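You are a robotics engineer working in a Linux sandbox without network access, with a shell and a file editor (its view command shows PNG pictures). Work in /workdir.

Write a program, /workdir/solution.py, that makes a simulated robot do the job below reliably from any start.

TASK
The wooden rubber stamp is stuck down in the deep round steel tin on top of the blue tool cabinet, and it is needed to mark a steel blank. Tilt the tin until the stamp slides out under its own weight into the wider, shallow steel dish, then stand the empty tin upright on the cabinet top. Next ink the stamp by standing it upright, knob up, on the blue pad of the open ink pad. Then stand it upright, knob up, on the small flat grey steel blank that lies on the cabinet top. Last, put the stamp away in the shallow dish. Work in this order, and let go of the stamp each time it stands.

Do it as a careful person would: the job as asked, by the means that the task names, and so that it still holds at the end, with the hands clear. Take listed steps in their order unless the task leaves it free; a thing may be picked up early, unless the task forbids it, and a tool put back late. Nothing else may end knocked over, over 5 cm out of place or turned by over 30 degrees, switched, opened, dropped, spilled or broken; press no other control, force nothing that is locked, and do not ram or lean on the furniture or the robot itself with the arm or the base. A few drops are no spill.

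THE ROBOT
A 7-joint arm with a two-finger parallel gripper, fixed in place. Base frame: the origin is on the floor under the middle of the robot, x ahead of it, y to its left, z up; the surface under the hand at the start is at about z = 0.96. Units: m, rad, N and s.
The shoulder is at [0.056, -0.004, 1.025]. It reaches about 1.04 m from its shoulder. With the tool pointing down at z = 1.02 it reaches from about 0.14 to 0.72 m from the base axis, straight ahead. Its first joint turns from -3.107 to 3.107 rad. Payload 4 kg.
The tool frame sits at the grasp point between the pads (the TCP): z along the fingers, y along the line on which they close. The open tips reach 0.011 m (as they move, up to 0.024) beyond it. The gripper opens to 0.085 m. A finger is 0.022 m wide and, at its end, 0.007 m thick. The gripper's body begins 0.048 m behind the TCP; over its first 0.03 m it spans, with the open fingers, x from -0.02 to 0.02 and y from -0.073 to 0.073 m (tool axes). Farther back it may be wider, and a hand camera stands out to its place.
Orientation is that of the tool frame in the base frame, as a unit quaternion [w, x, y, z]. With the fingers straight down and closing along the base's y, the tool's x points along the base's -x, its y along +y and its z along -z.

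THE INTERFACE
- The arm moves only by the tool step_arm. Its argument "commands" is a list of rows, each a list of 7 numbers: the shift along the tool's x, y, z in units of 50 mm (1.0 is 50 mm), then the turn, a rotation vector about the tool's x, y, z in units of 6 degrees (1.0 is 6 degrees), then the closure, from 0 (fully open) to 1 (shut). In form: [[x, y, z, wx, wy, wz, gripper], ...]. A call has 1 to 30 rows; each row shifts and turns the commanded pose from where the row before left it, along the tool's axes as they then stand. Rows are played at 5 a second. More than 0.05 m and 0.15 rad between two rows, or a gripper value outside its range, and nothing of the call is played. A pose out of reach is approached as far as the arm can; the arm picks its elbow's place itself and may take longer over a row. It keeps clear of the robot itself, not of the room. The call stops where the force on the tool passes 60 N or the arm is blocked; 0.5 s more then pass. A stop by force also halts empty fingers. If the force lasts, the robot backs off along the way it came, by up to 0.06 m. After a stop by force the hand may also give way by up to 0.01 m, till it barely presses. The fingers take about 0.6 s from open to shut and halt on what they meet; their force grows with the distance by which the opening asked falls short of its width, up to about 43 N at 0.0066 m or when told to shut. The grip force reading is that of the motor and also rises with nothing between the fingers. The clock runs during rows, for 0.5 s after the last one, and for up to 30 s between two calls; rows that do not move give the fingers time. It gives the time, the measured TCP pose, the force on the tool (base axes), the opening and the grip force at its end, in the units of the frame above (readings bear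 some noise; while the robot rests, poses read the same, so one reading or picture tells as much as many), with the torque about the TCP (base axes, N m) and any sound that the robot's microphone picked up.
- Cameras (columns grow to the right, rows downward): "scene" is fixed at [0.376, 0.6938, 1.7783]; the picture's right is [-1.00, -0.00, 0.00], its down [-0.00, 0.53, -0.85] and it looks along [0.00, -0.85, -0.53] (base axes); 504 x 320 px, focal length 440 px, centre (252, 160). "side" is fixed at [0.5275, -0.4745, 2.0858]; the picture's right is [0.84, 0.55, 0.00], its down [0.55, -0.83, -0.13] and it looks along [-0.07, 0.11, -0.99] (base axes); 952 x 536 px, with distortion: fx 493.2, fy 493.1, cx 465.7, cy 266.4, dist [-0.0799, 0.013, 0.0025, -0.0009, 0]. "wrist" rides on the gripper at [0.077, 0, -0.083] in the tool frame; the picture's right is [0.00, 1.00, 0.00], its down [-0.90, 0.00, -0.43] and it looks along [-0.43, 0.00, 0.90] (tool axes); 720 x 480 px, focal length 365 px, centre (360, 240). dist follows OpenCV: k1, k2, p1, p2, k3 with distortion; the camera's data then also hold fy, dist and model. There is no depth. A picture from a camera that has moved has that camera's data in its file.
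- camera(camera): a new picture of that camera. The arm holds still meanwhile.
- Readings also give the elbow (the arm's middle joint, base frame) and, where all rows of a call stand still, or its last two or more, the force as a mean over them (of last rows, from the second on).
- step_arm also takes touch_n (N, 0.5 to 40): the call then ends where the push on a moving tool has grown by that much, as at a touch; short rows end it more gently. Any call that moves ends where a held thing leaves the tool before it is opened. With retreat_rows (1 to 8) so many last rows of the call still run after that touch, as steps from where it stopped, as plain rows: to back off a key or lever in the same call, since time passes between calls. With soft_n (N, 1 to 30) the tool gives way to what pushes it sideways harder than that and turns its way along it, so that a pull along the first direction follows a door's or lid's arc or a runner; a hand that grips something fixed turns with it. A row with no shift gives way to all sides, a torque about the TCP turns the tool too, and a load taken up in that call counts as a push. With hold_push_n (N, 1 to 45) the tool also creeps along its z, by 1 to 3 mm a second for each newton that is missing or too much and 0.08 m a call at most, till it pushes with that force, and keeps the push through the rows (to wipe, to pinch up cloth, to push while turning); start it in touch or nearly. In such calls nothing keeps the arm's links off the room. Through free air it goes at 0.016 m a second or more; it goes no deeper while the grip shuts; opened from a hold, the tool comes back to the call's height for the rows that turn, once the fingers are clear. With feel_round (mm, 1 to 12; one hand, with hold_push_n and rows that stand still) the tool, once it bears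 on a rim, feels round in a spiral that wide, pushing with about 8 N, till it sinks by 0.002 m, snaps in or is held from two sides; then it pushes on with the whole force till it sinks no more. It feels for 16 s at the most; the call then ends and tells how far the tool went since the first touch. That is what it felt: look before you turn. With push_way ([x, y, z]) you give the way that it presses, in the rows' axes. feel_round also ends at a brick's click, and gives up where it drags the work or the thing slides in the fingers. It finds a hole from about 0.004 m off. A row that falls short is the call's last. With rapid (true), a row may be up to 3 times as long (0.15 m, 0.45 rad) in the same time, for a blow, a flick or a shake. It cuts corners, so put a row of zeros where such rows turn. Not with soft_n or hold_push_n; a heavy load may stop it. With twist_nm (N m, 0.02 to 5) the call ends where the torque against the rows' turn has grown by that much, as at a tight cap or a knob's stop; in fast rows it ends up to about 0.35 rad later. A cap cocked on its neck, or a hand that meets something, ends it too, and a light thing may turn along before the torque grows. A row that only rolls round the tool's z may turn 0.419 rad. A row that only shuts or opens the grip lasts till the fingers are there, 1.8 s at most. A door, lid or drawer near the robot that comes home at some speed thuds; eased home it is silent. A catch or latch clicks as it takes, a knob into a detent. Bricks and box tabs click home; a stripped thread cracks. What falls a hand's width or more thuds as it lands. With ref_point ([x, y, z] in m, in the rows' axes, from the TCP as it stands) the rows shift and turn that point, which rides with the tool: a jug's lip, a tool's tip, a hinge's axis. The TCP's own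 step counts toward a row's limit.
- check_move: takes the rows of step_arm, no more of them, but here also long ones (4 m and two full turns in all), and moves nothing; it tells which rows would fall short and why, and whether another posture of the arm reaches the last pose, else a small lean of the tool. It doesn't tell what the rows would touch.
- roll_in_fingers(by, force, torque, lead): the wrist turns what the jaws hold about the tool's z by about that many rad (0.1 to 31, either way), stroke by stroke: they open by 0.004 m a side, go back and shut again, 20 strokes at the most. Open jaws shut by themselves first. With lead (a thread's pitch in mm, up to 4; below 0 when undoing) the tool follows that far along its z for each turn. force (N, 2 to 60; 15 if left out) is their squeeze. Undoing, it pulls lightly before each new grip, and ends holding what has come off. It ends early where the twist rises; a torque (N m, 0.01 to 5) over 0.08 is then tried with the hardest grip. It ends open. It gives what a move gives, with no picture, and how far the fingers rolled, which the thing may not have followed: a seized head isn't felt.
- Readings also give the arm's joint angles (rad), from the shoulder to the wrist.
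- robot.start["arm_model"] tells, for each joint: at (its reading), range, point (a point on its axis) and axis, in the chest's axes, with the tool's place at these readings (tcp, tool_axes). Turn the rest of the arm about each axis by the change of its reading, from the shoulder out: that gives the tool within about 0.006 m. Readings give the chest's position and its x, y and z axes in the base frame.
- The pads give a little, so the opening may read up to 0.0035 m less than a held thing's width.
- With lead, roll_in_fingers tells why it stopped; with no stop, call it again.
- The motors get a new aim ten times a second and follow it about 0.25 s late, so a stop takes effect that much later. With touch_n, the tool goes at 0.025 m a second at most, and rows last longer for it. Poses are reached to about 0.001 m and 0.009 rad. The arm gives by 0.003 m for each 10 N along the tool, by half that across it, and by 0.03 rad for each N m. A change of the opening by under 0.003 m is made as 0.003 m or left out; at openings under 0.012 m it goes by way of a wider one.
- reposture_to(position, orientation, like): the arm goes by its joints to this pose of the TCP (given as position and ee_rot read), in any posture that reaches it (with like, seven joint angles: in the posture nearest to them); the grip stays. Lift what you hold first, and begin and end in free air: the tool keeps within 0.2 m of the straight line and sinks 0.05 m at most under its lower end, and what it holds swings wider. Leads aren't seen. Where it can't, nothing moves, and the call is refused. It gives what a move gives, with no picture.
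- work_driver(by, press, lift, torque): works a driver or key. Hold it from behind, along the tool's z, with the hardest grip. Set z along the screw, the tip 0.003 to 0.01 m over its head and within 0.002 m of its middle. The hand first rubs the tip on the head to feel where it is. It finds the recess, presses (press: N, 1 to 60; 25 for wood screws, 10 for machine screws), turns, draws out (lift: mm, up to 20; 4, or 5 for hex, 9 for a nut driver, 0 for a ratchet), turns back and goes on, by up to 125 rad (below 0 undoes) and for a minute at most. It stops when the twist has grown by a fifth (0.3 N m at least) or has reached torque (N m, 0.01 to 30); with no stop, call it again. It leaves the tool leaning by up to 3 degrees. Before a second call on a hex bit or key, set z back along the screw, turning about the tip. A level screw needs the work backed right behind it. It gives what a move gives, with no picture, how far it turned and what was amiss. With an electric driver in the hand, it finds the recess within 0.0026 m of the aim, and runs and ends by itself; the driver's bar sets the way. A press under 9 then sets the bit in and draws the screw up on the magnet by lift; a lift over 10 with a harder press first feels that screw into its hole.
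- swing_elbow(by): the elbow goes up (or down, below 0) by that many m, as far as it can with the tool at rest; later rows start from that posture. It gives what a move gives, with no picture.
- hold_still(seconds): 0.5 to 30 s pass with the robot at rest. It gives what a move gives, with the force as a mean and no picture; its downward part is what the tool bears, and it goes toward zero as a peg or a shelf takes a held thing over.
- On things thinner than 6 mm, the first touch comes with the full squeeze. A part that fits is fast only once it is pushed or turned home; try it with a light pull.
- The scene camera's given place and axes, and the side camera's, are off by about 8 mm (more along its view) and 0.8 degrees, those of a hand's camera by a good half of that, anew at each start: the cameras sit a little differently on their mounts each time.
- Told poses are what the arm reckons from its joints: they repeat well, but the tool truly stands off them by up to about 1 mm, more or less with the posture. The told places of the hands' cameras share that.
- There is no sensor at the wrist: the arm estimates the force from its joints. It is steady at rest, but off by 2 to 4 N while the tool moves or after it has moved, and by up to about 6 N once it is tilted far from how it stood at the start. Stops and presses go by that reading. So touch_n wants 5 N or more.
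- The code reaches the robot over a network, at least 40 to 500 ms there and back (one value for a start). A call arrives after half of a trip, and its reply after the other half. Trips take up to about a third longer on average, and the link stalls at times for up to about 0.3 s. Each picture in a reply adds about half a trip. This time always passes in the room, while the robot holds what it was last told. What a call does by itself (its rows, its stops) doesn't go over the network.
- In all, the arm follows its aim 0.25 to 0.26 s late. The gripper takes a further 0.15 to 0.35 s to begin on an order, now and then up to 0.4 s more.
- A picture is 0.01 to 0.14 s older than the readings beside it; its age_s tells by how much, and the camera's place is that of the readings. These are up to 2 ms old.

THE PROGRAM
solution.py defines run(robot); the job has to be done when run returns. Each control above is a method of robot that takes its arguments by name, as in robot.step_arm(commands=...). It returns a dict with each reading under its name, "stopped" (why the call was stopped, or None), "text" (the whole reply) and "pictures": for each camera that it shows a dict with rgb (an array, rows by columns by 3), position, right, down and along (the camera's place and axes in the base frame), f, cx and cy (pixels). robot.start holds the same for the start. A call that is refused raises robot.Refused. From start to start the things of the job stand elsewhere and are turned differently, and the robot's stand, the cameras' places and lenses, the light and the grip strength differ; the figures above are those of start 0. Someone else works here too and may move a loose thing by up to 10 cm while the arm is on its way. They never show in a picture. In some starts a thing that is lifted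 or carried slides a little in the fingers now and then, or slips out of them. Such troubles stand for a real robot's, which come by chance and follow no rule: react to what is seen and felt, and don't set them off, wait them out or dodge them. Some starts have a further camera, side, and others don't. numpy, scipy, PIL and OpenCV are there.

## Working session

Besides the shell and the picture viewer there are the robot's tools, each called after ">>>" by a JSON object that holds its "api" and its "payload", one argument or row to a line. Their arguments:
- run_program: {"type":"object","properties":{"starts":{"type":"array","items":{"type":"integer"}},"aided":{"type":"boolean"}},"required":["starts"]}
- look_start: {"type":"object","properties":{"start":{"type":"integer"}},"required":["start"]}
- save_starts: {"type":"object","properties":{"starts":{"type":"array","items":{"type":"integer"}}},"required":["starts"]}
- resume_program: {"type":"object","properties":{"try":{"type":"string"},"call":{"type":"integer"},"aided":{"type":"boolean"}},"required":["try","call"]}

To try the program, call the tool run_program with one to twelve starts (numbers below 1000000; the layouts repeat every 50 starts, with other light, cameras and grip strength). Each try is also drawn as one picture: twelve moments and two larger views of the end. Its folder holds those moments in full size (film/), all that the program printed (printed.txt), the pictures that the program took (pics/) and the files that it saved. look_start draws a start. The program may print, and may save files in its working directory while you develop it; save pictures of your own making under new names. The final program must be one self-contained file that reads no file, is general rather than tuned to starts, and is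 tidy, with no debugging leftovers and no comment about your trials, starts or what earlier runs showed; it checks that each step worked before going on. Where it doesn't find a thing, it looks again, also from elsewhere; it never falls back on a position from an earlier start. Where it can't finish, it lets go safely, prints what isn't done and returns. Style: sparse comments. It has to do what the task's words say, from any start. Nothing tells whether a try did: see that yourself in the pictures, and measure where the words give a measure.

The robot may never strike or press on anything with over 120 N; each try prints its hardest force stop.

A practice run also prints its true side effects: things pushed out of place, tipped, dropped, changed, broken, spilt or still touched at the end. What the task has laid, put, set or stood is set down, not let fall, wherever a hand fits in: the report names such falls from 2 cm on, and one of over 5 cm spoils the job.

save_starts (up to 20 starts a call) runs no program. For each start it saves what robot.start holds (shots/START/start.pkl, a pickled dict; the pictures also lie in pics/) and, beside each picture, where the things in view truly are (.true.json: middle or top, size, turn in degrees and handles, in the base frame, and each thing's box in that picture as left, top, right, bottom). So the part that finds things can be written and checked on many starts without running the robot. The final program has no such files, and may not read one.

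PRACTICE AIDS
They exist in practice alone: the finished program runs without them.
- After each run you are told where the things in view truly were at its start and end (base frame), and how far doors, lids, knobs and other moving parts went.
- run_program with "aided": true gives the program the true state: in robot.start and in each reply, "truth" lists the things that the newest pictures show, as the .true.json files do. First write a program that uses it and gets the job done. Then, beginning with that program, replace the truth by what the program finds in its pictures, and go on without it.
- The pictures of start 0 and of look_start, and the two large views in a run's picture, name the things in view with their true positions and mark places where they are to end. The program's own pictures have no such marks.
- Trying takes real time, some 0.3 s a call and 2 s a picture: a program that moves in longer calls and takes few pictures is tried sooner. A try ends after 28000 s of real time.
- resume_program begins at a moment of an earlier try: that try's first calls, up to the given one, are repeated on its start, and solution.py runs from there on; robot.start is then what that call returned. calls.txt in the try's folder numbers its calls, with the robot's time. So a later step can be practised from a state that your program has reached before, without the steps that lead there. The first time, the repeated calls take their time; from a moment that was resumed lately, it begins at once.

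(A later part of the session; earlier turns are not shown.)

```bash
cd /workdir && cat src/a_geom.py src/b_arm.py src/e_room.py
```

```text
"""Pour the stamp out of its tin, stand it on the ink pad and on the blank, and put it in the dish."""
import copy

import cv2
import numpy as np
from scipy import ndimage
from scipy.optimize import least_squares
from scipy.spatial.transform import Rotation

TOP = 0.96
CABINET = (0.656, 0.436)
TIN_R, TIN_H = 0.055, 0.075
DISH_R, DISH_H, DISH_FLOOR_R, DISH_FLOOR = 0.074, 0.042, 0.058, 0.014
TAPE_R, TAPE_H = 0.056, 0.025
PAD, PAD_H = (0.100, 0.063), 0.013
BLANK, BLANK_H = (0.100, 0.050), 0.008
KNOB, KNOB_R, NECK = 0.061, 0.0155, 0.033
OPEN = 0.085
UP = np.array([0.0, 0.0, 1.0])
DEG = np.pi / 180


class Trouble(Exception):
    """A step that did not work."""


# ---------------------------------------------------------------- geometry

def pose(p=(0, 0, 0), R=np.eye(3)):
    p, R = np.asarray(p, float), np.asarray(R, float)
    T = np.zeros(np.broadcast_shapes(p.shape[:-1], R.shape[:-2]) + (4, 4))
    T[..., :3, :3], T[..., :3, 3], T[..., 3, 3] = R, p, 1
    return T


def turn(axis, angle):
    """Turn about coordinate axis 0, 1 or 2."""
    angle = np.asarray(angle, float)
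    i, j = (axis + 1) % 3, (axis + 2) % 3
    T = np.zeros(angle.shape + (4, 4))
    T[..., 3, 3] = T[..., axis, axis] = 1
    T[..., i, i] = T[..., j, j] = np.cos(angle)
    T[..., j, i] = np.sin(angle)
    T[..., i, j] = -T[..., j, i]
    return T


def shift(x=0.0, y=0.0, z=0.0):
    return pose(np.stack(np.broadcast_arrays(x, y, z), -1))


def inv(T):
    return np.linalg.inv(T)


def apply(T, points):
    return np.asarray(points) @ np.swapaxes(T[..., :3, :3], -1, -2) + T[..., None, :3, 3]


def along(T, height):
    """The point at that height on the pose's z axis."""
    return T[..., :3, 3] + height * T[..., :3, 2]


def rotvec(T):
    return Rotation.from_matrix(T[..., :3, :3]).as_rotvec()


def norm(v):
    return np.linalg.norm(v, axis=-1)


def wrap(angle, period=2 * np.pi):
    return (angle + period / 2) % period - period / 2


def bearing(v):
    return np.arctan2(v[..., 1], v[..., 0])


def tilt(T):
    return np.arccos(np.clip(T[..., 2, 2], -1, 1))


def standing(x, y, yaw=0.0, z=TOP):
    return shift(x, y, z) @ turn(2, yaw)


def hand_down(yaw, lean=0.0):
    """Fingers down with the camera towards yaw, then leant so that they point that way."""
    return turn(2, yaw) @ turn(0, np.pi) @ turn(1, lean)


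def subdivide(start, poses, step, angle):
    out = []
    for T in poses:
        d, w = T[:3, 3] - start[:3, 3], rotvec(inv(start) @ T)
        n = max(1, int(np.ceil(max(norm(d) / step, norm(w) / angle))))
        t = np.arange(1, n + 1)[:, None] / n
        out.extend(pose(start[:3, 3] + t * d, start[:3, :3] @ Rotation.from_rotvec(t * w).as_matrix()))
        start = T
    return np.array(out)


def ring(radius, z=0.0, n=48):
    a = np.arange(n) * 2 * np.pi / n
    return np.stack([radius * np.cos(a), radius * np.sin(a), np.full(n, z)], -1)


def grid(*axes):
    return [a.ravel() for a in np.meshgrid(*axes, indexing="ij")]


# ---------------------------------------------------------------- the arm

def tip_reach(width):
    return np.interp(width, [0.0, 0.025, 0.047, 0.065, OPEN], [0.024, 0.024, 0.022, 0.018, 0.011])


def hand_balls(width):
    """Balls (x, y, z, radius) in the tool frame that cover the hand; the pads come first."""
    half, tip = width / 2, tip_reach(width)
    pads = [(x, s * (half + y), tip - z, 0.004) for s in (-1, 1) for x in (-0.007, 0.007)
            for y, z in ((0.004, 0.004), (0.004, 0.018), (0.004, 0.032), (0.009, 0.011), (0.009, 0.025))]
    links = []
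    for s in (-1, 1):
        for t in np.linspace(0, 1, 4):
            inner = (1 - t) * np.array([half + 0.007, tip - 0.046]) + t * np.array([0.013, -0.075])
            outer = (1 - t) * np.array([half + 0.022, tip - 0.047]) + t * np.array([0.062, -0.08])
            links += [(x, s * inner[0], inner[1], 0.008) for x in (-0.011, 0.011)]
            links += [(x, s * outer[0], outer[1], 0.008) for x in (-0.006, 0.006)]
    body = [(0, y, -0.07, 0.022) for y in (-0.018, 0.018)]
    body += [(0, 0, z, 0.04) for z in np.arange(-0.115, -0.28, -0.04)] + [(0, 0, -0.31, 0.055)]
    body += [(0.083, 0, -0.1, 0.021), (0.05, 0, -0.112, 0.01)]
    body += [(-0.044, y, z, 0.016) for y in (-0.009, 0.009) for z in (-0.093, -0.114)]
    body += [(0.058, y, -0.155, 0.023) for y in (-0.028, 0, 0.028)]
    return np.array(pads + links + body)


PAD_BALLS = 20


class Kinematics:
    """The arm as shoulder, elbow and wrist; it follows rows with the least joint motion."""

    def __init__(self, start):
        model = start["arm_model"]
        point = np.array(model["point"])
        self.shoulder = np.array(start["chest position"]) + [point[0, 0], point[0, 1], point[1, 2]]
        self.upper, self.fore = norm(point[3] - point[1]), norm(point[5] - point[3])
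        self.hand = norm(model["tcp"] - point[5])
        self.low, self.high = np.array(model["range"]).T
        self.low[[3, 5]] = 0.2, 0.0  # neither elbow nor wrist is to straighten

    def chain(self, q):
        upper = turn(2, q[..., 0]) @ turn(1, q[..., 1])
        fore = upper @ turn(2, -q[..., 2]) @ turn(1, q[..., 3])
        wrist = fore @ turn(2, -q[..., 4])
        T = wrist @ turn(1, q[..., 5]) @ turn(2, np.pi - q[..., 6])
        e = self.shoulder + self.upper * upper[..., :3, 2]
        w = e + self.fore * fore[..., :3, 2]
        T[..., :3, 3] = w + self.hand * T[..., :3, 2]
        return T, e, w, (upper, fore, wrist)

    def solve(self, T):
        """The joint angles with the elbow up."""
        w = T[..., :3, 3] - self.hand * T[..., :3, 2] - self.shoulder
        c = (norm(w) ** 2 - self.upper ** 2 - self.fore ** 2) / (2 * self.upper * self.fore)
        q4 = np.arccos(np.clip(c, -1, 1))
        q1 = bearing(w)
        q2 = np.arctan2(norm(w[..., :2]), w[..., 2]) - np.arctan2(
            self.fore * np.sin(q4), self.upper + self.fore * np.cos(q4))
        M = turn(1, -q2 - q4) @ turn(2, -q1) @ T @ turn(2, np.pi)
        q5, q7 = -bearing(M[..., :3, 2]), -np.arctan2(M[..., 2, 1], -M[..., 2, 0])
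        return np.stack([q1, q2, 0 * q1, q4, q5, tilt(M), q7], -1)

    def margin(self, q):
        """Room to the joints' ends; the rolling joints drift, so they need more."""
        room = np.minimum(q - self.low, self.high - q)
        return (room * [1, 1, 0.5, 1, 0.5, 1.5, 0.5]).min(-1)

    def ease(self, T):
        return self.margin(self.solve(T))

    def drawn_in(self, T, least):
        """The poses moved towards the shoulder, by least or as far as an easy reach asks."""
        w = T[..., :3, 3] - self.hand * T[..., :3, 2] - self.shoulder
        reach = np.sqrt(np.maximum((0.945 * (self.upper + self.fore)) ** 2 - (w[..., 2] + 0.03) ** 2, 0))
        share = np.maximum(np.maximum(norm(w[..., :2]) - reach, least), 0) / norm(w[..., :2])
        return shift(-share * w[..., 0], -share * w[..., 1]) @ T

    def follow(self, q, poses):
        out = []
        for goal in subdivide(self.chain(q)[0], poses, 0.025, 0.1):
            for _ in range(2):
                T, e, w, (upper, fore, wrist) = self.chain(q)
                axes = np.array([UP, upper[:3, 1], -upper[:3, 2], fore[:3, 1], -fore[:3, 2],
                                 wrist[:3, 1], -T[:3, 2]])
                pivots = np.array([self.shoulder] * 3 + [e, e, w, w])
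                J = np.hstack([np.cross(axes, T[:3, 3] - pivots), axes]).T
                miss = np.r_[goal[:3, 3] - T[:3, 3], rotvec(goal @ inv(T))]
                q = q + J.T @ np.linalg.solve(J @ J.T + 1e-5 * np.eye(6), miss)
            out.append(q)
        return np.array(out)


class Arm:
    def __init__(self, robot):
        self.robot = robot
        self.kin = Kinematics(robot.start)
        self.closure = 0.0
        self.read(robot.start)

    def read(self, reply):
        w, x, y, z = reply["ee_rot"]
        self.T = pose(reply["position"], Rotation.from_quat([x, y, z, w]).as_matrix())
        self.q = np.array(reply["joint angles"])
        self.width = reply["width"]
        self.force = np.array(reply["contact_force"])
        self.stopped = reply["stopped"]
        self.reply = reply  #DBG

    def move(self, poses, step=0.03, angle=0.12, **options):
        """Go through the poses; False if the arm stopped or fell short."""
        path = subdivide(self.T, poses, step, angle)
        for part in np.array_split(path, (len(path) + 27) // 28):
            part = subdivide(self.T, part, 0.048, 0.145)[:30]
            steps = inv(np.concatenate([[self.T], part[:-1]])) @ part
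            rows = np.c_[steps[:, :3, 3] / 0.05, rotvec(steps) / (6 * DEG), np.full(len(part), self.closure)]
            pred = self.kin.follow(self.q, part)[-1]  #DBG
            self.read(self.robot.step_arm(commands=rows.tolist(), **options))
            miss = inv(self.T) @ part[-1]
            log('  move', len(rows), 't', self.reply['t'], 'at', self.T[:3, 3], 'miss', round(norm(miss[:3, 3]) * 1000, 1), norm(rotvec(miss)), 'q', np.round(self.q, 2), 'dq', round(np.abs(pred - self.q).max(), 2), 'F', self.force, 'w', self.width, self.stopped, [(k, v) for k, v in self.reply.items() if k not in USUAL and 'stopped' not in k])  #DBG
            if self.stopped or norm(miss[:3, 3]) > 0.012 or norm(rotvec(miss)) > 0.08:
                return False
        return True

    def grip(self, width):
        self.closure = float(np.clip(1 - width / OPEN, 0, 1))
        self.read(self.robot.step_arm(commands=[[0, 0, 0, 0, 0, 0, self.closure]]))
        log('  grip', width, self.width, self.reply['grip_force'], self.force, self.stopped, [(k, v) for k, v in self.reply.items() if k not in USUAL])  #DBG

    def reposture(self, q, halvings=3):
        """Swing the joints to these angles, in stages if the whole swing is refused."""
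        T = self.kin.chain(q)[0]
        x, y, z, w = Rotation.from_matrix(T[:3, :3]).as_quat()
        try:
            self.read(self.robot.reposture_to(position=T[:3, 3].tolist(), orientation=[w, x, y, z], like=q.tolist()))
        except self.robot.Refused:
            log('  reposture refused', halvings)  #DBG
            return halvings > 0 and self.reposture((self.q + q) / 2, halvings - 1) and self.reposture(q, halvings - 1)
        log('  reposture', q, self.q, self.reply['t'], self.stopped)  #DBG
        return not self.stopped

# ---------------------------------------------------------------- free room and ways through it

STAMP_BALLS = np.array([(x, y, 0.0085, 0.0085) for x in (-0.024, -0.008, 0.008, 0.024) for y in (-0.009, 0.009)]
                       + [(0, 0, 0.03, 0.009), (0, 0, KNOB, KNOB_R)])
TIN_BALLS = np.c_[TIN_POINTS, np.full(len(TIN_POINTS), 0.001)]
LEVELS = {"dish": DISH_FLOOR, "pad": PAD_H, "blank": BLANK_H}
MAST = np.array([-0.06, 0.17])


def placed(T, balls):
    centres = apply(T, balls[:, :3])
    return np.concatenate([centres, np.broadcast_to(balls[:, 3:], centres.shape[:-1] + (1,))], -1)


def to_block(*beyond):
    """Signed distance to a block, from how far a point lies beyond each pair of its faces."""
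    beyond = np.stack(np.broadcast_arrays(*beyond), -1)
    return norm(np.maximum(beyond, 0)) + np.minimum(beyond.max(-1), 0)


def to_dish(r, h):
    rise = np.array([DISH_R - DISH_FLOOR_R, DISH_H - DISH_FLOOR])
    offset = np.stack([r - DISH_FLOOR_R, h - DISH_FLOOR], -1)
    wall = norm(offset - np.clip(offset @ rise / (rise @ rise), 0, 1)[..., None] * rise) - 0.0015
    under = (r < DISH_R) & (h < DISH_FLOOR + np.maximum(r - DISH_FLOOR_R, 0) * rise[1] / rise[0])
    return np.minimum(np.where(under, -wall - 0.003, wall), to_block(r - DISH_FLOOR_R, h - DISH_FLOOR))


class Room:
    """The cabinet, which stands in a corner, and the things on it."""

    def __init__(self, kin, cabinet, things=()):
        self.kin = kin
        self.cabinet = cabinet
        self.things = dict(things)
        self.failed_at = []

    def without(self, name):
        return Room(self.kin, self.cabinet, {k: T for k, T in self.things.items() if k != name})

    def to_walls(self, points):
        """Distance to the walls, the window's frame, the workbench and the mast on the robot's stand."""
        x, y, _ = np.moveaxis(apply(inv(self.cabinet), points), -1, 0)
        left, right, back = x + CABINET[0] / 2, CABINET[0] / 2 - x, CABINET[1] / 2 - y
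        return np.minimum.reduce([back + 0.01, right + 0.04, to_block(left + 0.14, back - 0.09), left + 0.39,
                                  norm(points[..., :2] - MAST) - 0.08])

    def gaps(self, balls, skip=()):
        points, h = balls[..., :3], balls[..., 2] - TOP
        edge = (np.abs(apply(inv(self.cabinet), points)[..., :2]) - np.array(CABINET) / 2).max(-1)
        gaps = [h, to_block(np.abs(edge + 0.005) - 0.008, h - 0.012),
                to_block(norm(points[..., :2] - self.kin.shoulder[:2]) - 0.08, h - 0.3)]
        if "walls" not in skip:
            gaps.append(self.to_walls(points))
        for name, T in self.things.items():
            if name in skip:
                continue
            local = apply(inv(T), points)
            x, y, z, r = np.abs(local[..., 0]), np.abs(local[..., 1]), local[..., 2], norm(local[..., :2])
            if name == "dish":
                gaps.append(to_dish(r, z))
            elif name == "tin":
                gaps.append(to_block(r - TIN_R, np.abs(z - TIN_H / 2) - TIN_H / 2))
            elif name == "tape":
                gaps.append(to_block(r - TAPE_R, z - TAPE_H))
            elif name == "pad":
                gaps += [to_block(x - 0.055, y - 0.036, z - 0.016), to_block(x - 0.055, y - 0.108, z - 0.008)]
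            elif name == "blank":
                gaps.append(to_block(x - BLANK[0] / 2, y - BLANK[1] / 2, z - BLANK_H))
            elif name == "stamp":
                gaps += [to_block(x - 0.031, y - 0.016, np.abs(z - 0.0085) - 0.0085),
                         to_block(r - KNOB_R, np.abs(z - 0.039) - 0.039)]
        return np.minimum.reduce(gaps) - balls[..., 3]

    def gap(self, poses, balls, skip=()):
        return self.gaps(placed(poses, balls), skip).min(-1)

    def lift_needed(self, poses, balls, room, skip=()):
        """How far each pose has to be raised to have that much room."""
        lift = np.zeros(poses.shape[:-2])
        for _ in range(25):
            short = room - self.gap(shift(0, 0, lift) @ poses, balls, ["walls", *skip])
            if short.max() < 2e-4:
                break
            lift += np.where(short > 0, np.minimum(short + 0.001, 0.012), 0)
        return lift

    def trace(self, q, path):
        """The joints at the path's end, and how comfortably the arm gets there (below 0: not at all)."""
        joints = np.vstack([q, self.kin.follow(q, path)])
        _, elbow, wrist, _ = self.kin.chain(joints)
        links = np.stack([elbow, (elbow + wrist) / 2], 1)
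        margin = self.kin.margin(joints)
        steps = np.diff(joints, axis=0)
        spare = [np.min(margin[1:] + np.maximum(0.05 - margin[0], 0) + 0.2 * 0.7 ** np.arange(1, len(margin))),
                 margin[-1], 0.7 - np.abs(steps).max(), 0.6 - 0.045 * norm(steps).sum(),
                 5 * (self.to_walls(links).min() - 0.06), 5 * (links[..., 2].min() - TOP - 0.14)]
        return joints[-1], min(spare) - 0.03

    def route(self, q, start, goal, balls, onward=()):
        """A clear way for the tool to the goal from which the onward poses can be reached too.

        Gives the way, the joints after the onward poses and the comfort of it all."""
        length = norm(goal[:3, 3] - start[:3, 3]) / 0.03 + min(self.travel(q, goal), 4.0) / 0.25
        t = np.linspace(0, 1, 4 + int(length))[:, None]
        line = start[:3, 3] + t * (goal[:3, 3] - start[:3, 3])
        ways = [pose(line, start[:3, :3] @ Rotation.from_rotvec(t * rotvec(inv(start) @ goal)).as_matrix())]
        if self.kin.ease(goal) > 0:
            swing = self.kin.chain(q + t * (self.kin.solve(goal) - q))[0]
            ways += [pose(line, swing[:, :3, :3]), swing]
        tight = self.gap(np.array([start, goal]), balls)
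        steps = 0.01 * np.arange(len(t))
        room = np.minimum(0.02, np.minimum(tight[0] + steps, tight[1] + steps[::-1]))
        best = None, None, -1.0
        for way in ways:
            way[0], way[-1] = start, goal
            lift = self.lift_needed(way, balls, room)
            if len(balls) == len(hand_balls(OPEN)):
                lowest = placed(way, balls)[..., 2].min(-1)
                lift = np.maximum(lift, np.minimum(TOP + 0.11 - lowest, 2.5 * np.minimum(steps, steps[::-1])))
            lift[1:-1] = np.maximum(lift[1:-1], 0.7 * np.maximum(lift[:-2], lift[2:]))
            way = (shift(0, 0, lift) @ way)[1:]
            if self.gap(subdivide(start, way, 0.015, 0.08), balls).min() < min(0.008, tight.min() - 0.003):
                continue
            end, comfort = self.trace(q, [*way, *onward])
            if comfort > best[2]:
                best = way, end, comfort
            if comfort > 0.25:
                break
        return best

    def travel(self, q, poses):
        """A rough measure of the joints' motion to each pose."""
        ends = self.kin.solve(poses)
        return norm(ends - q) + 10 * (self.kin.margin(ends) < 0.05)

    def effort(self, q, poses):
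        """A cost for the joints' motion, and for poses like those in which a step has failed."""
        cost = 0.1 * self.travel(q, poses)
        for T in self.failed_at:
            unlike = norm(poses[..., :3, 3] - T[:3, 3]) / 0.1, norm(norm(poses[..., :3, :3] - T[:3, :3]))
            cost += np.exp(-np.square(unlike).sum(0))
        return cost

    def on_cabinet(self, point):
        return np.all(np.abs(inv(self.cabinet) @ [*point, 1])[:2] < np.array(CABINET) / 2 + 0.01)

    def under(self, point):
        """The name of the thing under the point, or None over the mat."""
        for name in LEVELS:
            if name in self.things:
                local, shape = np.abs(inv(self.things[name]) @ [*point, 1])[:2], SHAPES[name][0]
                if norm(local) < shape if np.isscalar(shape) else np.all(local < np.array(shape) / 2):
                    return name
        return None

    def free_places(self, near, radius):
        """Places on the mat for a round thing, and costs that are low for roomy ones close to near."""
        x, y = grid(np.arange(-0.33, 0.33, 0.01), np.arange(-0.22, 0.22, 0.01))
        inner = (np.abs(x) < CABINET[0] / 2 - radius - 0.025) & (np.abs(y) < CABINET[1] / 2 - radius - 0.025)
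        places = apply(self.cabinet, np.c_[x, y, 0 * x][inner])
        room = np.full(len(places), 0.08)
        for name, T in self.things.items():
            local = np.abs(apply(inv(T), places))
            half = {"pad": (0.055, 0.108), "blank": (0.05, 0.025)}.get(name)
            gap = (to_block(local[:, 0] - half[0], local[:, 1] - half[1]) if half else
                   norm(places[:, :2] - T[:2, 3]) - {"dish": DISH_R, "stamp": 0.07}.get(name, TAPE_R))
            room = np.minimum(room, gap - radius)
        return places, norm(places[:, :2] - near[:2]) + 1.5 * (0.08 - room) + np.where(room < 0.012, np.inf, 0)
```

```bash
cd /workdir && cat src/e_plan.py
```

```text
# ---------------------------------------------------------------- plans

PINCH_OPENING, KNOB_OPENING = 0.03, 0.043
PINCH_LEAN = 52 * DEG
LOADS = {"tin": TIN_BALLS, "stamp": STAMP_BALLS}
YAWS = np.arange(0, 360, 15) * DEG
LOOKING_DOWN = hand_down(*grid(YAWS, [0.1, 0.43, 0.7]))
POUR_FROM, STEEPEST = 8, 124


def choose(cost, attempt, limit=30):
    """The first comfortable plan among the cheapest candidates, else the least awkward one."""
    best, most = None, 0.0
    n = 0  #DBG
    for n, i in enumerate(np.argsort(cost)[:limit]):
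        if cost[i] == np.inf:
            break
        plan, comfort = attempt(i)
        if comfort > most:
            best, most = plan, comfort
        if best is not None and most > 0.2 - 0.015 * n:
            break
    log('  choose', attempt.__qualname__.split('.')[0], int(np.isfinite(cost).sum()), 'tried', n + 1, 'comfort', float(most), 'cost', float(np.min(cost, initial=np.inf)))  #DBG
    return best


def strain(value, least, enough):
    """No cost from enough on, 1 at least, and ruled out below that."""
    return np.where(value < least, np.inf, np.square(np.maximum(enough - value, 0) / (enough - least)))


def raised(T, height):
    return shift(0, 0, height) @ T


def upright_at(goal, T):
    """T set upright by the least turn, at the goal's place."""
    axis = np.cross(T[:3, 2], UP)
    return pose(goal[:3, 3], Rotation.from_rotvec(axis / np.sinc(tilt(T) / np.pi)).as_matrix() @ T[:3, :3])


def with_load(width, name=None, held=None):
    balls = hand_balls(width)
    return balls if name is None else np.vstack([balls, placed(held, LOADS[name])])


def hand_cost(room, poses, width, skip=()):
    """How tight and how awkward these poses are for the hand."""
    cost = strain(np.minimum(room.kin.ease(poses), room.kin.ease(raised(poses, 0.05))), 0.03, 0.4)
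    able = np.isfinite(cost)
    gaps = room.gaps(placed(poses[able], hand_balls(width)), skip)
    cost[able] += strain(gaps[:, :PAD_BALLS].min(-1), 0.0, 0.005) + strain(gaps[:, PAD_BALLS:].min(-1), 0.004, 0.02)
    return cost


def plan_posture(room, q, balls, turned):
    """Easy joint angles within a clear swing, with the tool over the cabinet and turned in one of the given ways."""
    poses = pose((room.cabinet @ [0, -0.1, 0.25, 1])[:3]) @ turned
    joints = room.kin.solve(poses)

    def attempt(i):
        swing = room.kin.chain(np.linspace(q, joints[i], 25))[0]
        return joints[i], 10 * (room.gap(swing, balls).min() - 0.015)
    return choose(strain(room.kin.margin(joints), 0.0, 0.9) + 0.05 * norm(joints - q), attempt)


def plan_look(room, arm, balls, view, turned, point, radius, distance, side):
    """A way to a pose, turned in one of the given ways, that sees the circle about the point from that side."""
    mount = inv(view.hand) @ view.T
    i, x, y, far = grid(np.arange(len(turned)), np.linspace(-0.5, 0.5, 5), np.linspace(-0.45, 0.15, 5), [1.0, 1.3])
    rays = np.c_[x, y, 1 + 0 * x] / np.sqrt(1 + x * x + y * y)[:, None]
    cameras = turned[i] @ mount
    sight = (cameras[:, :3, :3] @ rays[..., None])[..., 0]
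    cameras[:, :3, 3] = point - distance * far[:, None] * sight
    poses = cameras @ inv(mount)
    circle = point + np.vstack([ring(radius, n=16), ring(radius / 2, n=8)])
    seen = sample(view.free, view.lens(apply(inv(cameras), circle))).mean(-1)
    cost = (4 * (1 - seen) + 2 * (1 + sight @ side) + (1 - rays[:, 2]) + 0.6 * (far - 1)
            + room.effort(arm.q, poses) + 0.5 * strain(room.kin.ease(poses), 0.03, 0.5))
    cost[np.argsort(cost)[400:]] = np.inf
    able = np.isfinite(cost)
    cost[able] += strain(room.gap(poses[able], balls), 0.012, 0.025)

    def attempt(i):
        way, _, comfort = room.route(arm.q, arm.T, poses[i], balls)
        return way, comfort
    return choose(cost, attempt)


def pinch(side, at, lean=PINCH_LEAN):
    """The hand on the tin's wall, in the tin's frame."""
    return turn(2, at) @ shift(TIN_R - 0.003, 0, TIN_H) @ hand_down(side * np.pi / 2, lean) @ shift(0, 0, -0.004)


def pour_poses(room, held, steepest):
    """Tool poses from upright to the steepest tilt, for every lip and every heading of the hand."""
    grip = inv(held)
    side = np.sign(np.cross(grip[:3, 3], grip[:3, 2])[2])
    lip, heading = grid(np.array([120, 135, 150, 165]) * DEG, np.arange(0, 360, 7.5) * DEG)
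    grips = (turn(2, -bearing(grip[:3, 3]) - side * lip) @ grip)[:, None]
    tilts = np.r_[np.linspace(0, 80, POUR_FROM + 1), 88, 95, 101, 106, 111, np.linspace(116, steepest, 6)]
    back = np.r_[np.full(len(tilts) - 6, 0.028), np.linspace(0.028, 0.06, 6)]
    yaw = heading[:, None] - bearing((turn(1, np.minimum(tilts, 100) * DEG) @ grips)[..., :3, 2])
    tipped = turn(2, yaw) @ turn(1, tilts * DEG)
    height = np.maximum(0.047 - (DISH_R - back) * np.tan((np.maximum(tilts, 78) - 90) * DEG), 0.026)
    lips = room.things["dish"][:3, 3] + np.stack(np.broadcast_arrays(
        -back * np.cos(yaw[:, -1:]), -back * np.sin(yaw[:, -1:]), height), -1)
    tins = pose(lips) @ tipped @ shift(-TIN_R, 0, -TIN_H)
    middle = tins[:, POUR_FROM:POUR_FROM + 1] @ shift(0, 0, TIN_H / 2)
    tins[:, :POUR_FROM] = pose(middle[..., :3, 3]) @ tipped[:, :POUR_FROM] @ shift(0, 0, -TIN_H / 2)
    poses = tins @ grips
    balls = placed(poses, np.vstack([hand_balls(0.0)[PAD_BALLS + 12:], placed(held, TIN_BALLS[::7])]))
    to_walls = (room.to_walls(balls[..., :3]) - balls[..., 3]).min(-1)
    early = slice(0, POUR_FROM)
    poses[:, early] = room.kin.drawn_in(poses[:, early], 1.5 * (0.025 - to_walls[:, early]))
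    low = room.gap(poses[:, [-6, -3, -1]], hand_balls(0.0), ["walls"]).min(-1)
    cost = strain(room.kin.ease(poses).min(-1), 0.0, 0.45) + 2 * strain(low, -0.02, 0.016)
    return poses, cost + strain(to_walls[:, POUR_FROM:].min(-1), 0.005, 0.03) + np.abs(lip - 135 * DEG)


def clear_pour(room, poses, held):
    """The pouring poses, raised just enough to touch nothing, and how well they still do."""
    balls = np.vstack([hand_balls(0.0) + [0, 0, 0, 0.005], placed(held, TIN_BALLS)])
    lift = room.lift_needed(poses, balls, np.where(np.arange(len(poses)) < POUR_FROM, 0.014, 0.005))
    lift[:POUR_FROM] = np.maximum(lift, 0.9 * np.roll(lift, -1))[:POUR_FROM]
    path = raised(poses, lift)
    to_walls = room.to_walls(apply(path[POUR_FROM:], balls[:, :3])) - balls[:, 3]
    return path, 10 * min(0.04 - lift[-6:].max(), 0.14 - lift.max(), 3 * to_walls.min() + 0.02)


def plan_pour(room, arm, held, steepest):
    """The way to the dish and the pouring poses."""
    poses, cost = pour_poses(room, held, steepest)

    def attempt(i):
        path, merit = clear_pour(room, poses[i], held)
        way, _, comfort = room.route(arm.q, arm.T, path[0], with_load(0.0, "tin", held), path[1:])
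        return (way, path), min(comfort, merit)
    return choose(cost + room.effort(arm.q, poses[:, 0]), attempt)


def plan_pinch(room, arm):
    """The way to above the tin and a grasp from which it can be poured."""
    tin, ahead = room.things["tin"], room.without("tin")
    grasps, pours, costs = [], [], []
    for side in (-1, 1):
        poses, cost = pour_poses(ahead, inv(pinch(side, 0.0)), STEEPEST)
        hands = tin @ pinch(side, YAWS)
        swing = np.abs(wrap(bearing(hands[:, None, :3, 2]) - bearing(poses[:, 0, :3, 2])))
        gripping = hand_cost(room, hands, PINCH_OPENING, ["tin"]) + room.effort(arm.q, hands)
        pairs = gripping[:, None] + cost + 0.3 * swing
        grasps.extend(hands[pairs.argmin(0)])
        pours.extend(poses)
        costs.extend(pairs.min(0))

    def attempt(i):
        grasp, held = grasps[i], inv(grasps[i]) @ tin
        lifted = raised(grasp, 0.03)
        way, q, comfort = room.route(arm.q, arm.T, raised(grasp, 0.07), hand_balls(OPEN), [grasp, lifted])
        if comfort > 0:
            path, merit = clear_pour(ahead, pours[i], held)
            onward = ahead.route(q, lifted, path[0], with_load(0.0, "tin", held), path[1:])[2]
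            comfort = min(comfort, onward, merit)
        return (way, grasp), comfort
    return choose(np.array(costs), attempt, 50)


def plan_retrieve(room, arm, opening):
    """The way to the fallen tin, and a grasp on its wall or, with the hand wide open, from its bottom to its rim."""
    tin = room.things["tin"]
    side, at, lean = grid([-1, 1], YAWS, np.array([0] if opening == OPEN else [15, 33, 52, 60]) * DEG)
    if opening == OPEN:
        across = shift(TIN_R - 0.012, 0, TIN_H / 2) @ turn(1, -np.pi / 2) @ turn(2, side * np.pi / 2)
        grasps = tin @ turn(2, at) @ across
        fronts = grasps @ shift(0, 0, -0.045)
    else:
        grasps = tin @ pinch(side, at, lean)
        fronts = pose(0.04 * tin[:3, 2]) @ grasps
    cost = sum(hand_cost(room, poses, opening, ["tin"]) for poses in (grasps, fronts))
    cost += strain(-grasps[:, 2, 2], -0.1, 0.7) + np.maximum(0.5 * (PINCH_LEAN - lean), 4 * (lean - PINCH_LEAN))

    def attempt(i):
        way, _, comfort = room.route(arm.q, arm.T, fronts[i], hand_balls(opening), [grasps[i], raised(grasps[i], 0.04)])
        return (way, grasps[i], opening), comfort
    return choose(cost + room.effort(arm.q, grasps), attempt, 50)


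def plan_set_down(room, arm, name, held, width, goals, costs):
    """The way to above one of the goals, and the tool's pose there."""
    poses = goals @ inv(held)

    def attempt(i):
        way, _, comfort = room.route(arm.q, arm.T, raised(poses[i], 0.035), with_load(width, name, held), [poses[i]])
        return (way, poses[i]), comfort
    return choose(costs + hand_cost(room, poses, width) + room.effort(arm.q, poses), attempt)


def standing_goals(room, name):
    """Upright poses of the stamp in the middle of a thing, and their costs."""
    if name == "dish":
        yaws, costs = YAWS, 0 * YAWS
    else:
        off, half = grid(np.array([-24, -12, 0, 12, 24] if name == "pad" else [-8, 0, 8]), [0, 180])
        yaws, costs = (off + half) * DEG, 0.8 * np.square(off / off.max())
    return room.things[name] @ shift(0, 0, LEVELS[name]) @ turn(2, yaws), costs


def tin_goals(room, near):
    """Upright poses of the tin on free parts of the mat, and their costs."""
    places, costs = room.free_places(near, TIN_R)
    i, yaw = grid(np.argsort(costs)[:120:4], YAWS)
    return pose(places[i]) @ turn(2, yaw), 8 * costs[i]


def handy_places(room, radius):
    """A few free places on the mat within easy reach, and their costs."""
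    outward = (room.cabinet[:3, 3] - room.kin.shoulder)[:2]
    places, costs = room.free_places(room.kin.shoulder[:2] + 0.48 * outward / norm(outward), radius)
    best = np.argsort(costs)[:72:12]
    return places[best], 4 * costs[best]


def lying_goals(room):
    """Poses of the tin on its side, with its mouth towards the robot, and their costs."""
    places, costs = handy_places(room, 0.06)
    i, off, roll = grid(np.arange(len(places)), np.arange(-60, 61, 30) * DEG, YAWS)
    middles = pose(places[i] + TIN_R * UP) @ turn(2, bearing(room.kin.shoulder - places[i]) + off)
    return middles @ turn(1, np.pi / 2) @ turn(2, roll) @ shift(0, 0, -TIN_H / 2), costs[i] + 0.4 * np.abs(off)


def spare_goals(room, stamp, upright):
    """Poses for a change of grip, in the dish or on the mat: upright, or as it lies with the knob towards the robot."""
    places, costs = handy_places(room, 0.045)
    places, costs = np.vstack([along(room.things["dish"], DISH_FLOOR), places]), np.r_[0, 0.2 + costs]
    if upright:
        i, yaw = grid(np.arange(len(places)), YAWS)
        return pose(places[i]) @ turn(2, yaw), costs[i]
    i, off, flip = grid(np.arange(len(places)), np.arange(-90, 91, 30) * DEG, [0, np.pi])
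    x, y, z = places[i].T
    poses = resting(x, y, bearing(room.kin.shoulder - places[i]) + off, z)[1 if abs(stamp[2, 0]) < 0.7 else 2]
    return poses @ turn(2, flip), costs[i] + 0.4 * np.abs(off)


def stamp_grasps(stamp, height):
    """Tool poses on the handle at that height, and their costs."""
    lying = tilt(stamp) > 30 * DEG
    leans = np.arange(-105, 106, 7.5) if height == KNOB else np.array([-97, -90, -83, 83, 90, 97])
    roll, lean, lower, rise = grid(YAWS, leans * DEG, [0, 0.005] if lying and height == KNOB else [0],
                                   [0.002, 0.006] if lying else [0])
    grasps = raised(stamp @ shift(0, 0, height - lower) @ hand_down(roll, lean) @ shift(0, 0, -0.012), rise)
    cost = strain(-grasps[:, 2, 2], 0.3, 0.9) + 80 * lower + 60 * rise
    return grasps, cost + 0.3 * np.square(np.sin(roll)) + 0.1 * np.abs(lean) + 0.4 * np.maximum(lean - 0.3, 0)


def plan_pick(room, arm, height, goals, costs):
    """The way to above the stamp, and a grasp at that height of its handle that suits one of the goals."""
    stamp, ahead = room.things["stamp"], room.without("stamp")
    grasps, cost = stamp_grasps(stamp, height)
    cost += hand_cost(room, grasps, KNOB_OPENING) + room.effort(arm.q, grasps)
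    able = np.flatnonzero(np.isfinite(cost))
    g, k = grid(able, np.arange(len(goals)))
    puts = goals[k] @ inv(stamp) @ grasps[g]
    total = cost[g] + costs[k] + 2 * strain(-puts[:, 2, 2], -0.05, 0.9) + strain(room.kin.ease(puts), 0.03, 0.4)
    total += 0.15 * norm(rotvec(inv(grasps[g]) @ puts)) if len(g) else 0
    total[np.argsort(total)[1500:]] = np.inf
    able = np.isfinite(total)
    total[able] += hand_cost(ahead, puts[able], KNOB_OPENING)

    def attempt(i):
        grasp, held = grasps[g[i]], inv(grasps[g[i]]) @ stamp
        lifted = raised(grasp, 0.04)
        way, q, comfort = room.route(arm.q, arm.T, raised(grasp, 0.05), hand_balls(arm.width), [grasp, lifted])
        if comfort > 0:
            balls = with_load(0.03, "stamp", held)
            comfort = min(comfort, ahead.route(q, lifted, raised(puts[i], 0.035), balls, [puts[i]])[2])
        return (way, grasp), comfort
    return choose(total, attempt, 40)
```

```bash
cd /workdir && cat src/f_job.py
```

```text
# ---------------------------------------------------------------- the job

GOOD_MATCH, GOOD_FIT, FAIR_FIT = 0.8, 0.5, 0.2
GRIP_WIDTHS = {PINCH_OPENING: (0.003, 0.016), KNOB_OPENING: (0.009, 0.04), OPEN: (0.066, 0.081)}
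SWEEP = [(-0.15, 0.0, 0.2, 0.38), (0.15, 0.0, 0.2, 0.38), (0.0, 0.0, 0.25, 0.46),
         (0.19, -0.1, 0.14, 0.3), (0.19, 0.1, 0.14, 0.3), (-0.19, 0.1, 0.14, 0.3), (-0.19, -0.1, 0.14, 0.3)]


def apart(a, b, height=0.0):
    return norm(along(a - b, height))


class Job:
    def __init__(self, robot):
        self.robot, self.arm = robot, Arm(robot)
        self.load = self.held = self.opening = self.sighting = None
        self.tilted = self.fallen = False
        self.pours = 0
        self.balance = np.ones(3, np.float32)
        pictures = robot.start["pictures"]
        self.picture = pictures["wrist"]
        self.told = inv(self.arm.T) @ camera_pose(self.picture)
        self.mount = calibrate([View(self.picture)], self.told)[0]
        self.room = Room(self.arm.kin, find_cabinet([self.view(self.picture), View(pictures["scene"])], 4)[0])
        self.things, self.tin_home = self.room.things, self.room.cabinet[:3, 3]
        self.shots = []  #DBG

    # moving

    def balls(self):
        return with_load(self.arm.width, self.load, self.held)

    def holds(self):
        low, high = GRIP_WIDTHS[self.opening]
        return low < self.arm.width < high

    def move(self, poses, step=0.03, angle=0.12, **options):
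        arrived = self.arm.move(poses, step, angle, **options)
        if self.load and not self.holds():
            raise Trouble(f"the {self.load} has slipped out of the fingers")
        if not arrived:
            raise Trouble(f"the arm did not get there ({self.arm.stopped or 'it fell short'})")

    def rise(self, room):
        """Go straight up till the hand and its load are that far over everything."""
        lowest = placed(self.arm.T, self.balls())[:, 2].min()
        if lowest < TOP + room:
            self.arm.move([self.arm.kin.drawn_in(raised(self.arm.T, h), 0.0) if h > 0.06 else raised(self.arm.T, h)
                           for h in np.linspace(0, TOP + room - lowest, 5)[1:]])

    def untwist(self):
        """Take up an easy posture of the arm, high over the cabinet."""
        self.rise(0.17)
        posture = plan_posture(self.room, self.arm.q, self.balls(), self.headings())
        if posture is not None:
            self.arm.reposture(posture)

    def plan(self, what, planner, *options):
        """The plan for the first option that has one, if need be from another posture."""
        for last in (False, True):
            for option in options:
                plan = planner(self.room, self.arm, *option)
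                if plan is not None:
                    return plan
            if not last:
                self.untwist()
        raise Trouble(f"there is no way to {what}")

    def grasp(self, name, grasp, opening, away=UP):
        """Go in on a thing, grip it and lift it."""
        self.move([grasp], 0.006, touch_n=10)
        self.arm.grip(0.0)
        self.opening, self.sighting = opening, None
        if not self.holds():
            self.arm.grip(opening)
            raise Trouble(f"the fingers missed the {name}")
        self.load, self.held = name, inv(self.arm.T) @ self.things.pop(name)
        self.move([pose(0.03 * away) @ self.arm.T], 0.01)

    def set_down(self, put, slack=0.012):
        """Lower the load till it bears, let go and draw back."""
        self.move([raised(put, 0.012 + slack)], 0.006, touch_n=8)
        for _ in range(3):
            self.arm.move([raised(put, -slack)], 0.001, touch_n=6)
            if not self.holds():
                raise Trouble(f"the {self.load} has slipped out of the fingers")
            if self.arm.force[2] > 2 or self.arm.T[2, 3] < put[2, 3] + 0.003:
                break
        log('  touched at', (self.arm.T[2, 3] - put[2, 3]) * 1000)  #DBG
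        if not self.arm.stopped or self.arm.T[2, 3] < put[2, 3] - 0.0065:
            raise Trouble(f"the {self.load} met nothing to stand on")
        self.let_go()

    def let_go(self):
        self.arm.grip(self.opening + 0.006 * (self.load == "stamp"))
        self.things[self.load], self.load = self.arm.T @ self.held, None
        self.move([raised(self.arm.T, 0.05)], 0.012)

    def recover(self):
        self.room.failed_at.append(self.arm.T)
        self.sighting = None
        if self.load and not self.holds():
            self.fallen = self.load == "tin"
            self.things[self.load], self.load = standing(*(self.arm.T @ self.held)[:2, 3]), None
        self.rise(0.04 if self.load else 0.16 if self.fallen else 0.12)

    # looking

    def view(self, picture):
        hand = camera_pose(picture) @ inv(self.told)
        return View(picture, hand @ self.mount, hand, self.arm.width)

    def snap(self):
        reply = self.robot.camera(camera="wrist")
        self.picture = reply["pictures"]["wrist"]
        self.shots.append((self.picture, self.mount, self.told, self.arm.width, self.load, self.held, reply.get('truth'), self.balance))  #DBG
        log('picture', len(self.shots), *[(t['name'][-5:], t['centre'], t['yaw'], t['tilt'], t.get('handles')) for t in reply.get('truth', []) if t['name'] in ('rubber stamp', 'scrap tin')])  #DBG
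        return self.view(self.picture)

    def past_load(self, view):
        if not self.load:
            return view
        return view.past(apply(view.hand @ self.held, TIN_POINTS if self.load == "tin" else STAMP_POINTS))

    def headings(self):
        """The ways in which the hand may be turned: a pinched tin upright, else the camera looking down."""
        if self.load and self.opening == PINCH_OPENING:
            return turn(2, YAWS) @ pose(R=self.held[:3, :3].T)
        return LOOKING_DOWN

    def look(self, point, radius, distance, side=UP):
        if not self.load and self.arm.width < OPEN - 0.005:
            self.rise(0.11)
            self.arm.grip(OPEN)
        if not self.load and abs(self.arm.q[2]) > 0.8:
            self.untwist()
        view = self.past_load(self.view(self.picture))
        option = self.balls(), view, self.headings(), point, radius, distance, side
        self.move(self.plan("look there", plan_look, option))
        view = self.past_load(self.snap())
        self.notice_moves(view)
        return view

    def find(self, view, name, reach=0.13, least_seen=0.7):
        """Find a thing within reach of where it was last seen, or anywhere if reach is None."""
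        if name in LEVELS and "stamp" in self.things:
            view = view.past(apply(self.things["stamp"], STAMP_POINTS))
        near = None if reach is None else self.things[name]
        return find(view, name, self.room.cabinet, self.things, near, reach, least_seen)

    def notice_moves(self, view):
        for name in SHAPES:
            if name in self.things and in_sight(view, name, self.things[name]) > 0.3:
                T, match = self.find(view, name)
                if match > 0.9 and in_sight(view, name, T) > 0.7 and apart(T, self.things[name]) > 0.012:
                    log('MOVED', name)  #DBG
                    self.things[name] = T

    def still_there(self, view, name):
        if name and in_sight(view, name, self.things[name]) > 0.12 and self.find(view, name, 0.006, 0.1)[1] < 0.72:
            raise Trouble(f"the {name} is no longer where it was")

    def sweep(self, around=None):
        spots = [((self.room.cabinet @ [x, y, 0.02, 1])[:3], radius, distance) for x, y, radius, distance in SWEEP]
        if around is not None:
            spots = [(around, 0.17, 0.36)] + sorted(spots, key=lambda spot: norm(spot[0] - around) - spot[2])
        return spots

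    def survey(self):
        """Look over the cabinet, the least seen part first, till the things are found."""
        self.untwist()
        pictures, matches, spots, views = [self.picture], {}, self.sweep(), []

        def seen(spot):
            points = spot[0] + np.vstack([ring(spot[1] * k, n=16) for k in (0.3, 0.6, 0.9)])
            return np.minimum(sum(sample(blur(view.free, 15), view.project(points)) > 0.95 for view in views), 2).mean()

        for n in range(len(spots)):
            self.look(*spots.pop(0 if n < 2 else np.argmin([seen(spot) for spot in spots])))
            pictures.append(self.picture)
            if n == 0:
                continue
            self.mount = calibrate([View(p) for p in pictures], self.told)[0]
            views = [self.view(p) for p in pictures]
            self.room.cabinet = find_cabinet(views, 3)[0]
            self.balance = white_balance(views, self.room.cabinet)
            log('cabinet', self.room.cabinet[:2, 3], bearing(self.room.cabinet[:3, 0]) / DEG)  #DBG
            for name in SHAPES:
                for view in views[1:] if n == 1 else views[-1:]:
                    T, match = find(view, name, self.room.cabinet, self.things)
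                    if match > matches.get(name, GOOD_MATCH):
                        self.things[name], matches[name] = T, match
            if len(self.things) == len(SHAPES) or n > 1 and set(SHAPES) - set(self.things) == {"tape"}:
                return
        raise Trouble("not found: " + ", ".join(set(SHAPES) - set(self.things) - {"tape"}))

    def locate(self, name):
        """Look at a thing from close by, and search for it if it has gone."""
        known = self.things[name]
        spots = self.sweep(known[:3, 3])
        for _ in range(len(spots) + 3):
            if known is None and not spots:
                break
            view = self.look(*(spots.pop(0) if known is None else (along(known, SHAPES[name][1]), 0.085, 0.24)))
            T, match = self.find(view, name, None if known is None else 0.13)
            moved = np.inf if known is None else apart(T, known)
            known = T if match > (0.6 if moved < 0.008 else GOOD_MATCH) else None
            if known is not None:
                self.things[name] = known
                if moved < 0.04:
                    return view
        raise Trouble(f"the {name} is not to be found")

    def spot_stamp(self, view):
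        best, most = None, GOOD_FIT
        for uv in wood_spots(view, self.balance):
            point = view.on_plane(uv, TOP + 0.035)
            if most < 0.8 and self.room.on_cabinet(point):
                level = TOP + LEVELS.get(self.room.under(point), 0)
                T, quality = spot_stamp(view, self.balance, view.on_plane(uv, level + 0.025), level)
                if quality > most:
                    best, most = T, quality
        return best

    def locate_stamp(self):
        known = self.things.get("stamp")
        spots = self.sweep(None if known is None else known[:3, 3])
        for _ in range(len(spots) + 3):
            if known is None and not spots:
                break
            middle = None if known is None else along(known, STAMP_MIDDLE)
            view = self.look(*(spots.pop(0) if known is None else (middle, 0.07, 0.21)))
            before, known = known, self.spot_stamp(view)
            if known is not None:
                self.things["stamp"] = known
                if before is not None and apart(known, before, STAMP_MIDDLE) < 0.05:
                    self.sighting = Silhouette(view, self.balance, along(known, STAMP_MIDDLE))
                    return view
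        raise Trouble("the stamp is not to be found")

    def refit(self):
        """See how the load sits in the fingers."""
        view = self.snap()
        if self.load == "tin":
            spread = np.array([0.004, 0.001, 0.004, 0.03, 0.1, 0.05])
            T, quality = fit_tin(view, view.hand @ self.held, spread, view.hand)
        else:
            T, quality = fit_held_stamp(view, self.balance, self.held)
        if quality < (GOOD_FIT if self.load == "tin" else FAIR_FIT):
            raise Trouble(f"the {self.load} is not seen in the fingers")
        self.held = inv(view.hand) @ T
        return self.past_load(view)

    # the tin

    def take_tin(self):
        way, grasp = self.plan("grip the tin for pouring", plan_pinch, ())
        self.move(way)
        self.arm.grip(PINCH_OPENING)
        T, match = self.find(self.snap(), "tin", 0.015, 0.5)
        if match < 0.7:
            raise Trouble("the tin is no longer where it was")
        grasp, self.things["tin"] = T @ inv(self.things["tin"]) @ grasp, T
        self.tin_home = T[:3, 3]
        self.move([raised(grasp, 0.03)])
        self.grasp("tin", grasp, PINCH_OPENING)

    def seek_fallen_tin(self):
        """Look over the cabinet, then at both ends of what may be the tin; gives the pictures."""
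        spots, views = self.sweep(self.things["tin"][:3, 3]), []
        while spots:
            views += [self.look(*spot) for spot in spots[:4]]
            del spots[:4]
            guesses = likely_tins(views, self.room.without("tin"))
            tin, quality = fit_fallen_tin(views, self.room.without("tin"), guesses)
            for _ in range(3):
                self.things["tin"] = before = tin
                views += [self.look(along(T, TIN_H / 2), 0.08, 0.28, T[:3, 2]) for T in both_ways(tin)]
                tin, quality = fit_fallen_tin(views, self.room.without("tin"), both_ways(tin) + guesses)
                if apart(tin, before, TIN_H / 2) < 0.02:
                    break
            if quality > GOOD_FIT:
                self.things["tin"] = tin
                return views
        raise Trouble("the fallen tin is not to be found")

    def retrieve_tin(self):
        views = self.seek_fallen_tin()
        for _ in range(3):
            tin = self.things["tin"]
            way, grasp, opening = self.plan("grip the fallen tin", plan_retrieve, (PINCH_OPENING,), (OPEN,))
            self.arm.grip(opening)
            self.move(way)
            views.append(self.snap())
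            self.things["tin"] = T = fit_fallen_tin(views[-3:], self.room.without("tin"), both_ways(tin))[0]
            if apart(T, tin, TIN_H) < 0.008:
                back = (way[-1] - grasp)[:3, 3]
                self.grasp("tin", pose(along(T - tin, TIN_H)) @ grasp, opening, 0.7 * (UP + back / norm(back)))
                return
        raise Trouble("the fallen tin does not lie as it seemed to")

    def lay_tin(self):
        """Lay the tin, held by its ends, where its wall can be pinched."""
        way, put = self.plan("lay the tin down", plan_set_down, ("tin", self.held, OPEN, *lying_goals(self.room)))
        self.move(way, 0.025, 0.1)
        self.set_down(put)

    def pour(self):
        self.refit()
        self.locate("dish")
        way, path = self.plan("pour", plan_pour, (self.held, STEEPEST + 12 * min(self.pours, 2)))
        tins = path @ self.held
        self.move([*way, *path[1:POUR_FROM + 1]], 0.025, 0.1)
        self.still_there(self.refit(), "dish")
        path, merit = clear_pour(self.room, tins @ inv(self.held), self.held)
        if merit < 0:
            raise Trouble("the tin has shifted in the fingers")
        self.tilted = True
        self.move(path[POUR_FROM + 1:], 0.008, 0.035)
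        self.robot.hold_still(seconds=1.0)
        self.pours += 1
        self.snap()  #DBG
        away = shift(*(-0.03 * tins[-1, :2, 2]), 0.03)
        self.move([away @ path[-1]], 0.008)
        self.snap()  #DBG
        self.move(self.arm.kin.drawn_in(raised(path[-3::-2], 0.04), 0.0), 0.03, 0.14)

    def in_dish(self, stamp):
        return stamp is not None and apart(stamp, self.things["dish"], STAMP_MIDDLE) < DISH_R

    def empty_tin(self):
        view = self.stand_tin()
        if self.tilted and not wood_in_tin(view, self.balance, self.things["tin"]):
            self.things.setdefault("stamp", self.things["dish"])
            self.locate_stamp()
            if not self.in_dish(self.things["stamp"]):
                print("the stamp has landed beside the dish")
                self.bring("dish")
            return
        self.take_tin()
        self.pour()
        stamp = self.spot_stamp(self.locate("dish"))
        if not self.in_dish(stamp):
            raise Trouble("the stamp is not seen in the dish")
        self.things["stamp"] = stamp

    def stand_tin(self):
        """Set the tin down if it is held or has fallen, and look at it."""
        for _ in range(3):
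            if self.fallen and not self.load:
                self.retrieve_tin()
            if self.load and self.opening == OPEN:
                self.lay_tin()
        if self.load == "tin":
            self.refit()
            goals = tin_goals(self.room, self.tin_home)
            way, put = self.plan("set the tin down", plan_set_down, ("tin", self.held, PINCH_OPENING, *goals))
            goal = put @ self.held
            self.move(way, 0.025, 0.1)
            self.refit()
            self.set_down(upright_at(goal, self.arm.T @ self.held) @ inv(self.held))
        self.fallen = True
        view = self.locate("tin")
        self.fallen = False
        return view

    # the stamp

    def aims(self, name, stamp):
        """Where the stamp is to go; failing that, where it would be easier to grip."""
        return [standing_goals(self.room, name), spare_goals(self.room, stamp, True),
                spare_goals(self.room, stamp, False)]

    def take_stamp(self, name):
        stamp = self.things["stamp"]
        aims = self.aims(name, stamp)
        options = [(KNOB, *goals) for goals in aims] + [(NECK, *aims[-1])]
        way, grasp = self.plan("grip the stamp", plan_pick, *options)
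        self.move(way)
        self.arm.grip(KNOB_OPENING)
        second = Silhouette(self.snap(), self.balance, along(stamp, STAMP_MIDDLE))
        T, quality = fit_stamp([self.sighting, second], rolled(stamp),
                               np.array([0.003, 0.003, 0.0015, 0.08, 0.08, 0.08]), 40.0)
        self.things["stamp"] = T
        if quality < FAIR_FIT or apart(T, stamp, KNOB) > 0.008:
            raise Trouble("the stamp is no longer where it was")
        grasp = pose(along(T - stamp, KNOB)) @ grasp
        grasp = raised(grasp, self.room.lift_needed(grasp[None], hand_balls(KNOB_OPENING), 0.0, ["stamp"])[0])
        self.move([raised(grasp, 0.035)])
        self.grasp("stamp", grasp, KNOB_OPENING)

    def put_stamp(self, name):
        self.refit()
        options = [("stamp", self.held, KNOB_OPENING, *goals) for goals in self.aims(name, self.arm.T @ self.held)]
        way, put = self.plan("set the stamp down", plan_set_down, *options)
        goal = put @ self.held
        self.move(way, 0.025, 0.1)
        self.still_there(self.refit(), self.room.under(along(goal, STAMP_MIDDLE)))
        if norm(rotvec(goal @ inv(self.held) @ inv(put))) > 0.2:
            raise Trouble("the stamp has turned in the fingers")
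        self.set_down(goal @ inv(self.held))

    def rests_on(self, name, view):
        stamp = self.things["stamp"]
        T, match = self.find(view, name, 0.13, 0.4)
        if match > 0.7 and in_sight(view, name, T) > 0.7:
            self.things[name] = T
        if name == "dish":
            return self.in_dish(stamp) and along(stamp, 0.01)[2] < TOP + DISH_H
        corners = np.abs(apply(inv(self.things[name]) @ stamp, box(0.029, 0.014, [0.0])))[:, :2]
        log('  margin', name, (np.array(SHAPES[name][0]) / 2 - corners).min(0) * 1000, tilt(stamp) / DEG)  #DBG
        return tilt(stamp) < 12 * DEG and np.all(corners < np.array(SHAPES[name][0]) / 2 + 0.002)

    def bring(self, name):
        for _ in range(4):
            if not self.load and self.sighting is None:
                self.locate_stamp()
            self.locate(name)
            if not self.load:
                self.take_stamp(name)
            self.put_stamp(name)
            if self.rests_on(name, self.locate_stamp()):
                return
        raise Trouble(f"the stamp does not rest on the {name}")

    # the whole

    def persist(self, step, tries=7):
        self.room.failed_at.clear()
        for _ in range(tries):
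            try:
                step()
                return True
            except (Trouble, self.robot.Refused) as trouble:
                print(trouble)
                self.recover()
        return False

    def give_up(self):
        if self.load:
            try:
                self.stand_tin() if self.load == "tin" else self.put_stamp("dish")
            except (Trouble, self.robot.Refused):
                self.recover()
        if self.load:
            self.arm.move([raised(self.arm.T, TOP - placed(self.arm.T, self.balls())[:, 2].min() - 0.01)],
                          0.003, touch_n=6)
            self.arm.grip(self.opening)
            self.load = None
        self.rise(0.12)


def run(robot):
    job = Job(robot)
    steps = [("find the things", job.survey),
             ("pour the stamp into the dish", job.empty_tin),
             ("stand the tin on the cabinet", job.stand_tin),
             ("ink the stamp", lambda: job.bring("pad")),
             ("stand the stamp on the blank", lambda: job.bring("blank")),
             ("put the stamp in the dish", lambda: job.bring("dish"))]
    for n, (_, step) in enumerate(steps):
        log('STEP', steps[n][0], job.arm.reply['t'])  #DBG
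        if not job.persist(step):
            job.give_up()
            print("Not done:", "; ".join(name for name, _ in steps[n:]))
            pickle.dump(job.shots, open('shots.pkl', 'wb'))  #DBG
            return
        if n == STOP_AFTER: break  #DBG
    pickle.dump(job.shots, open('shots.pkl', 'wb'))  #DBG
    job.rise(0.17)
    print("Done.")
```

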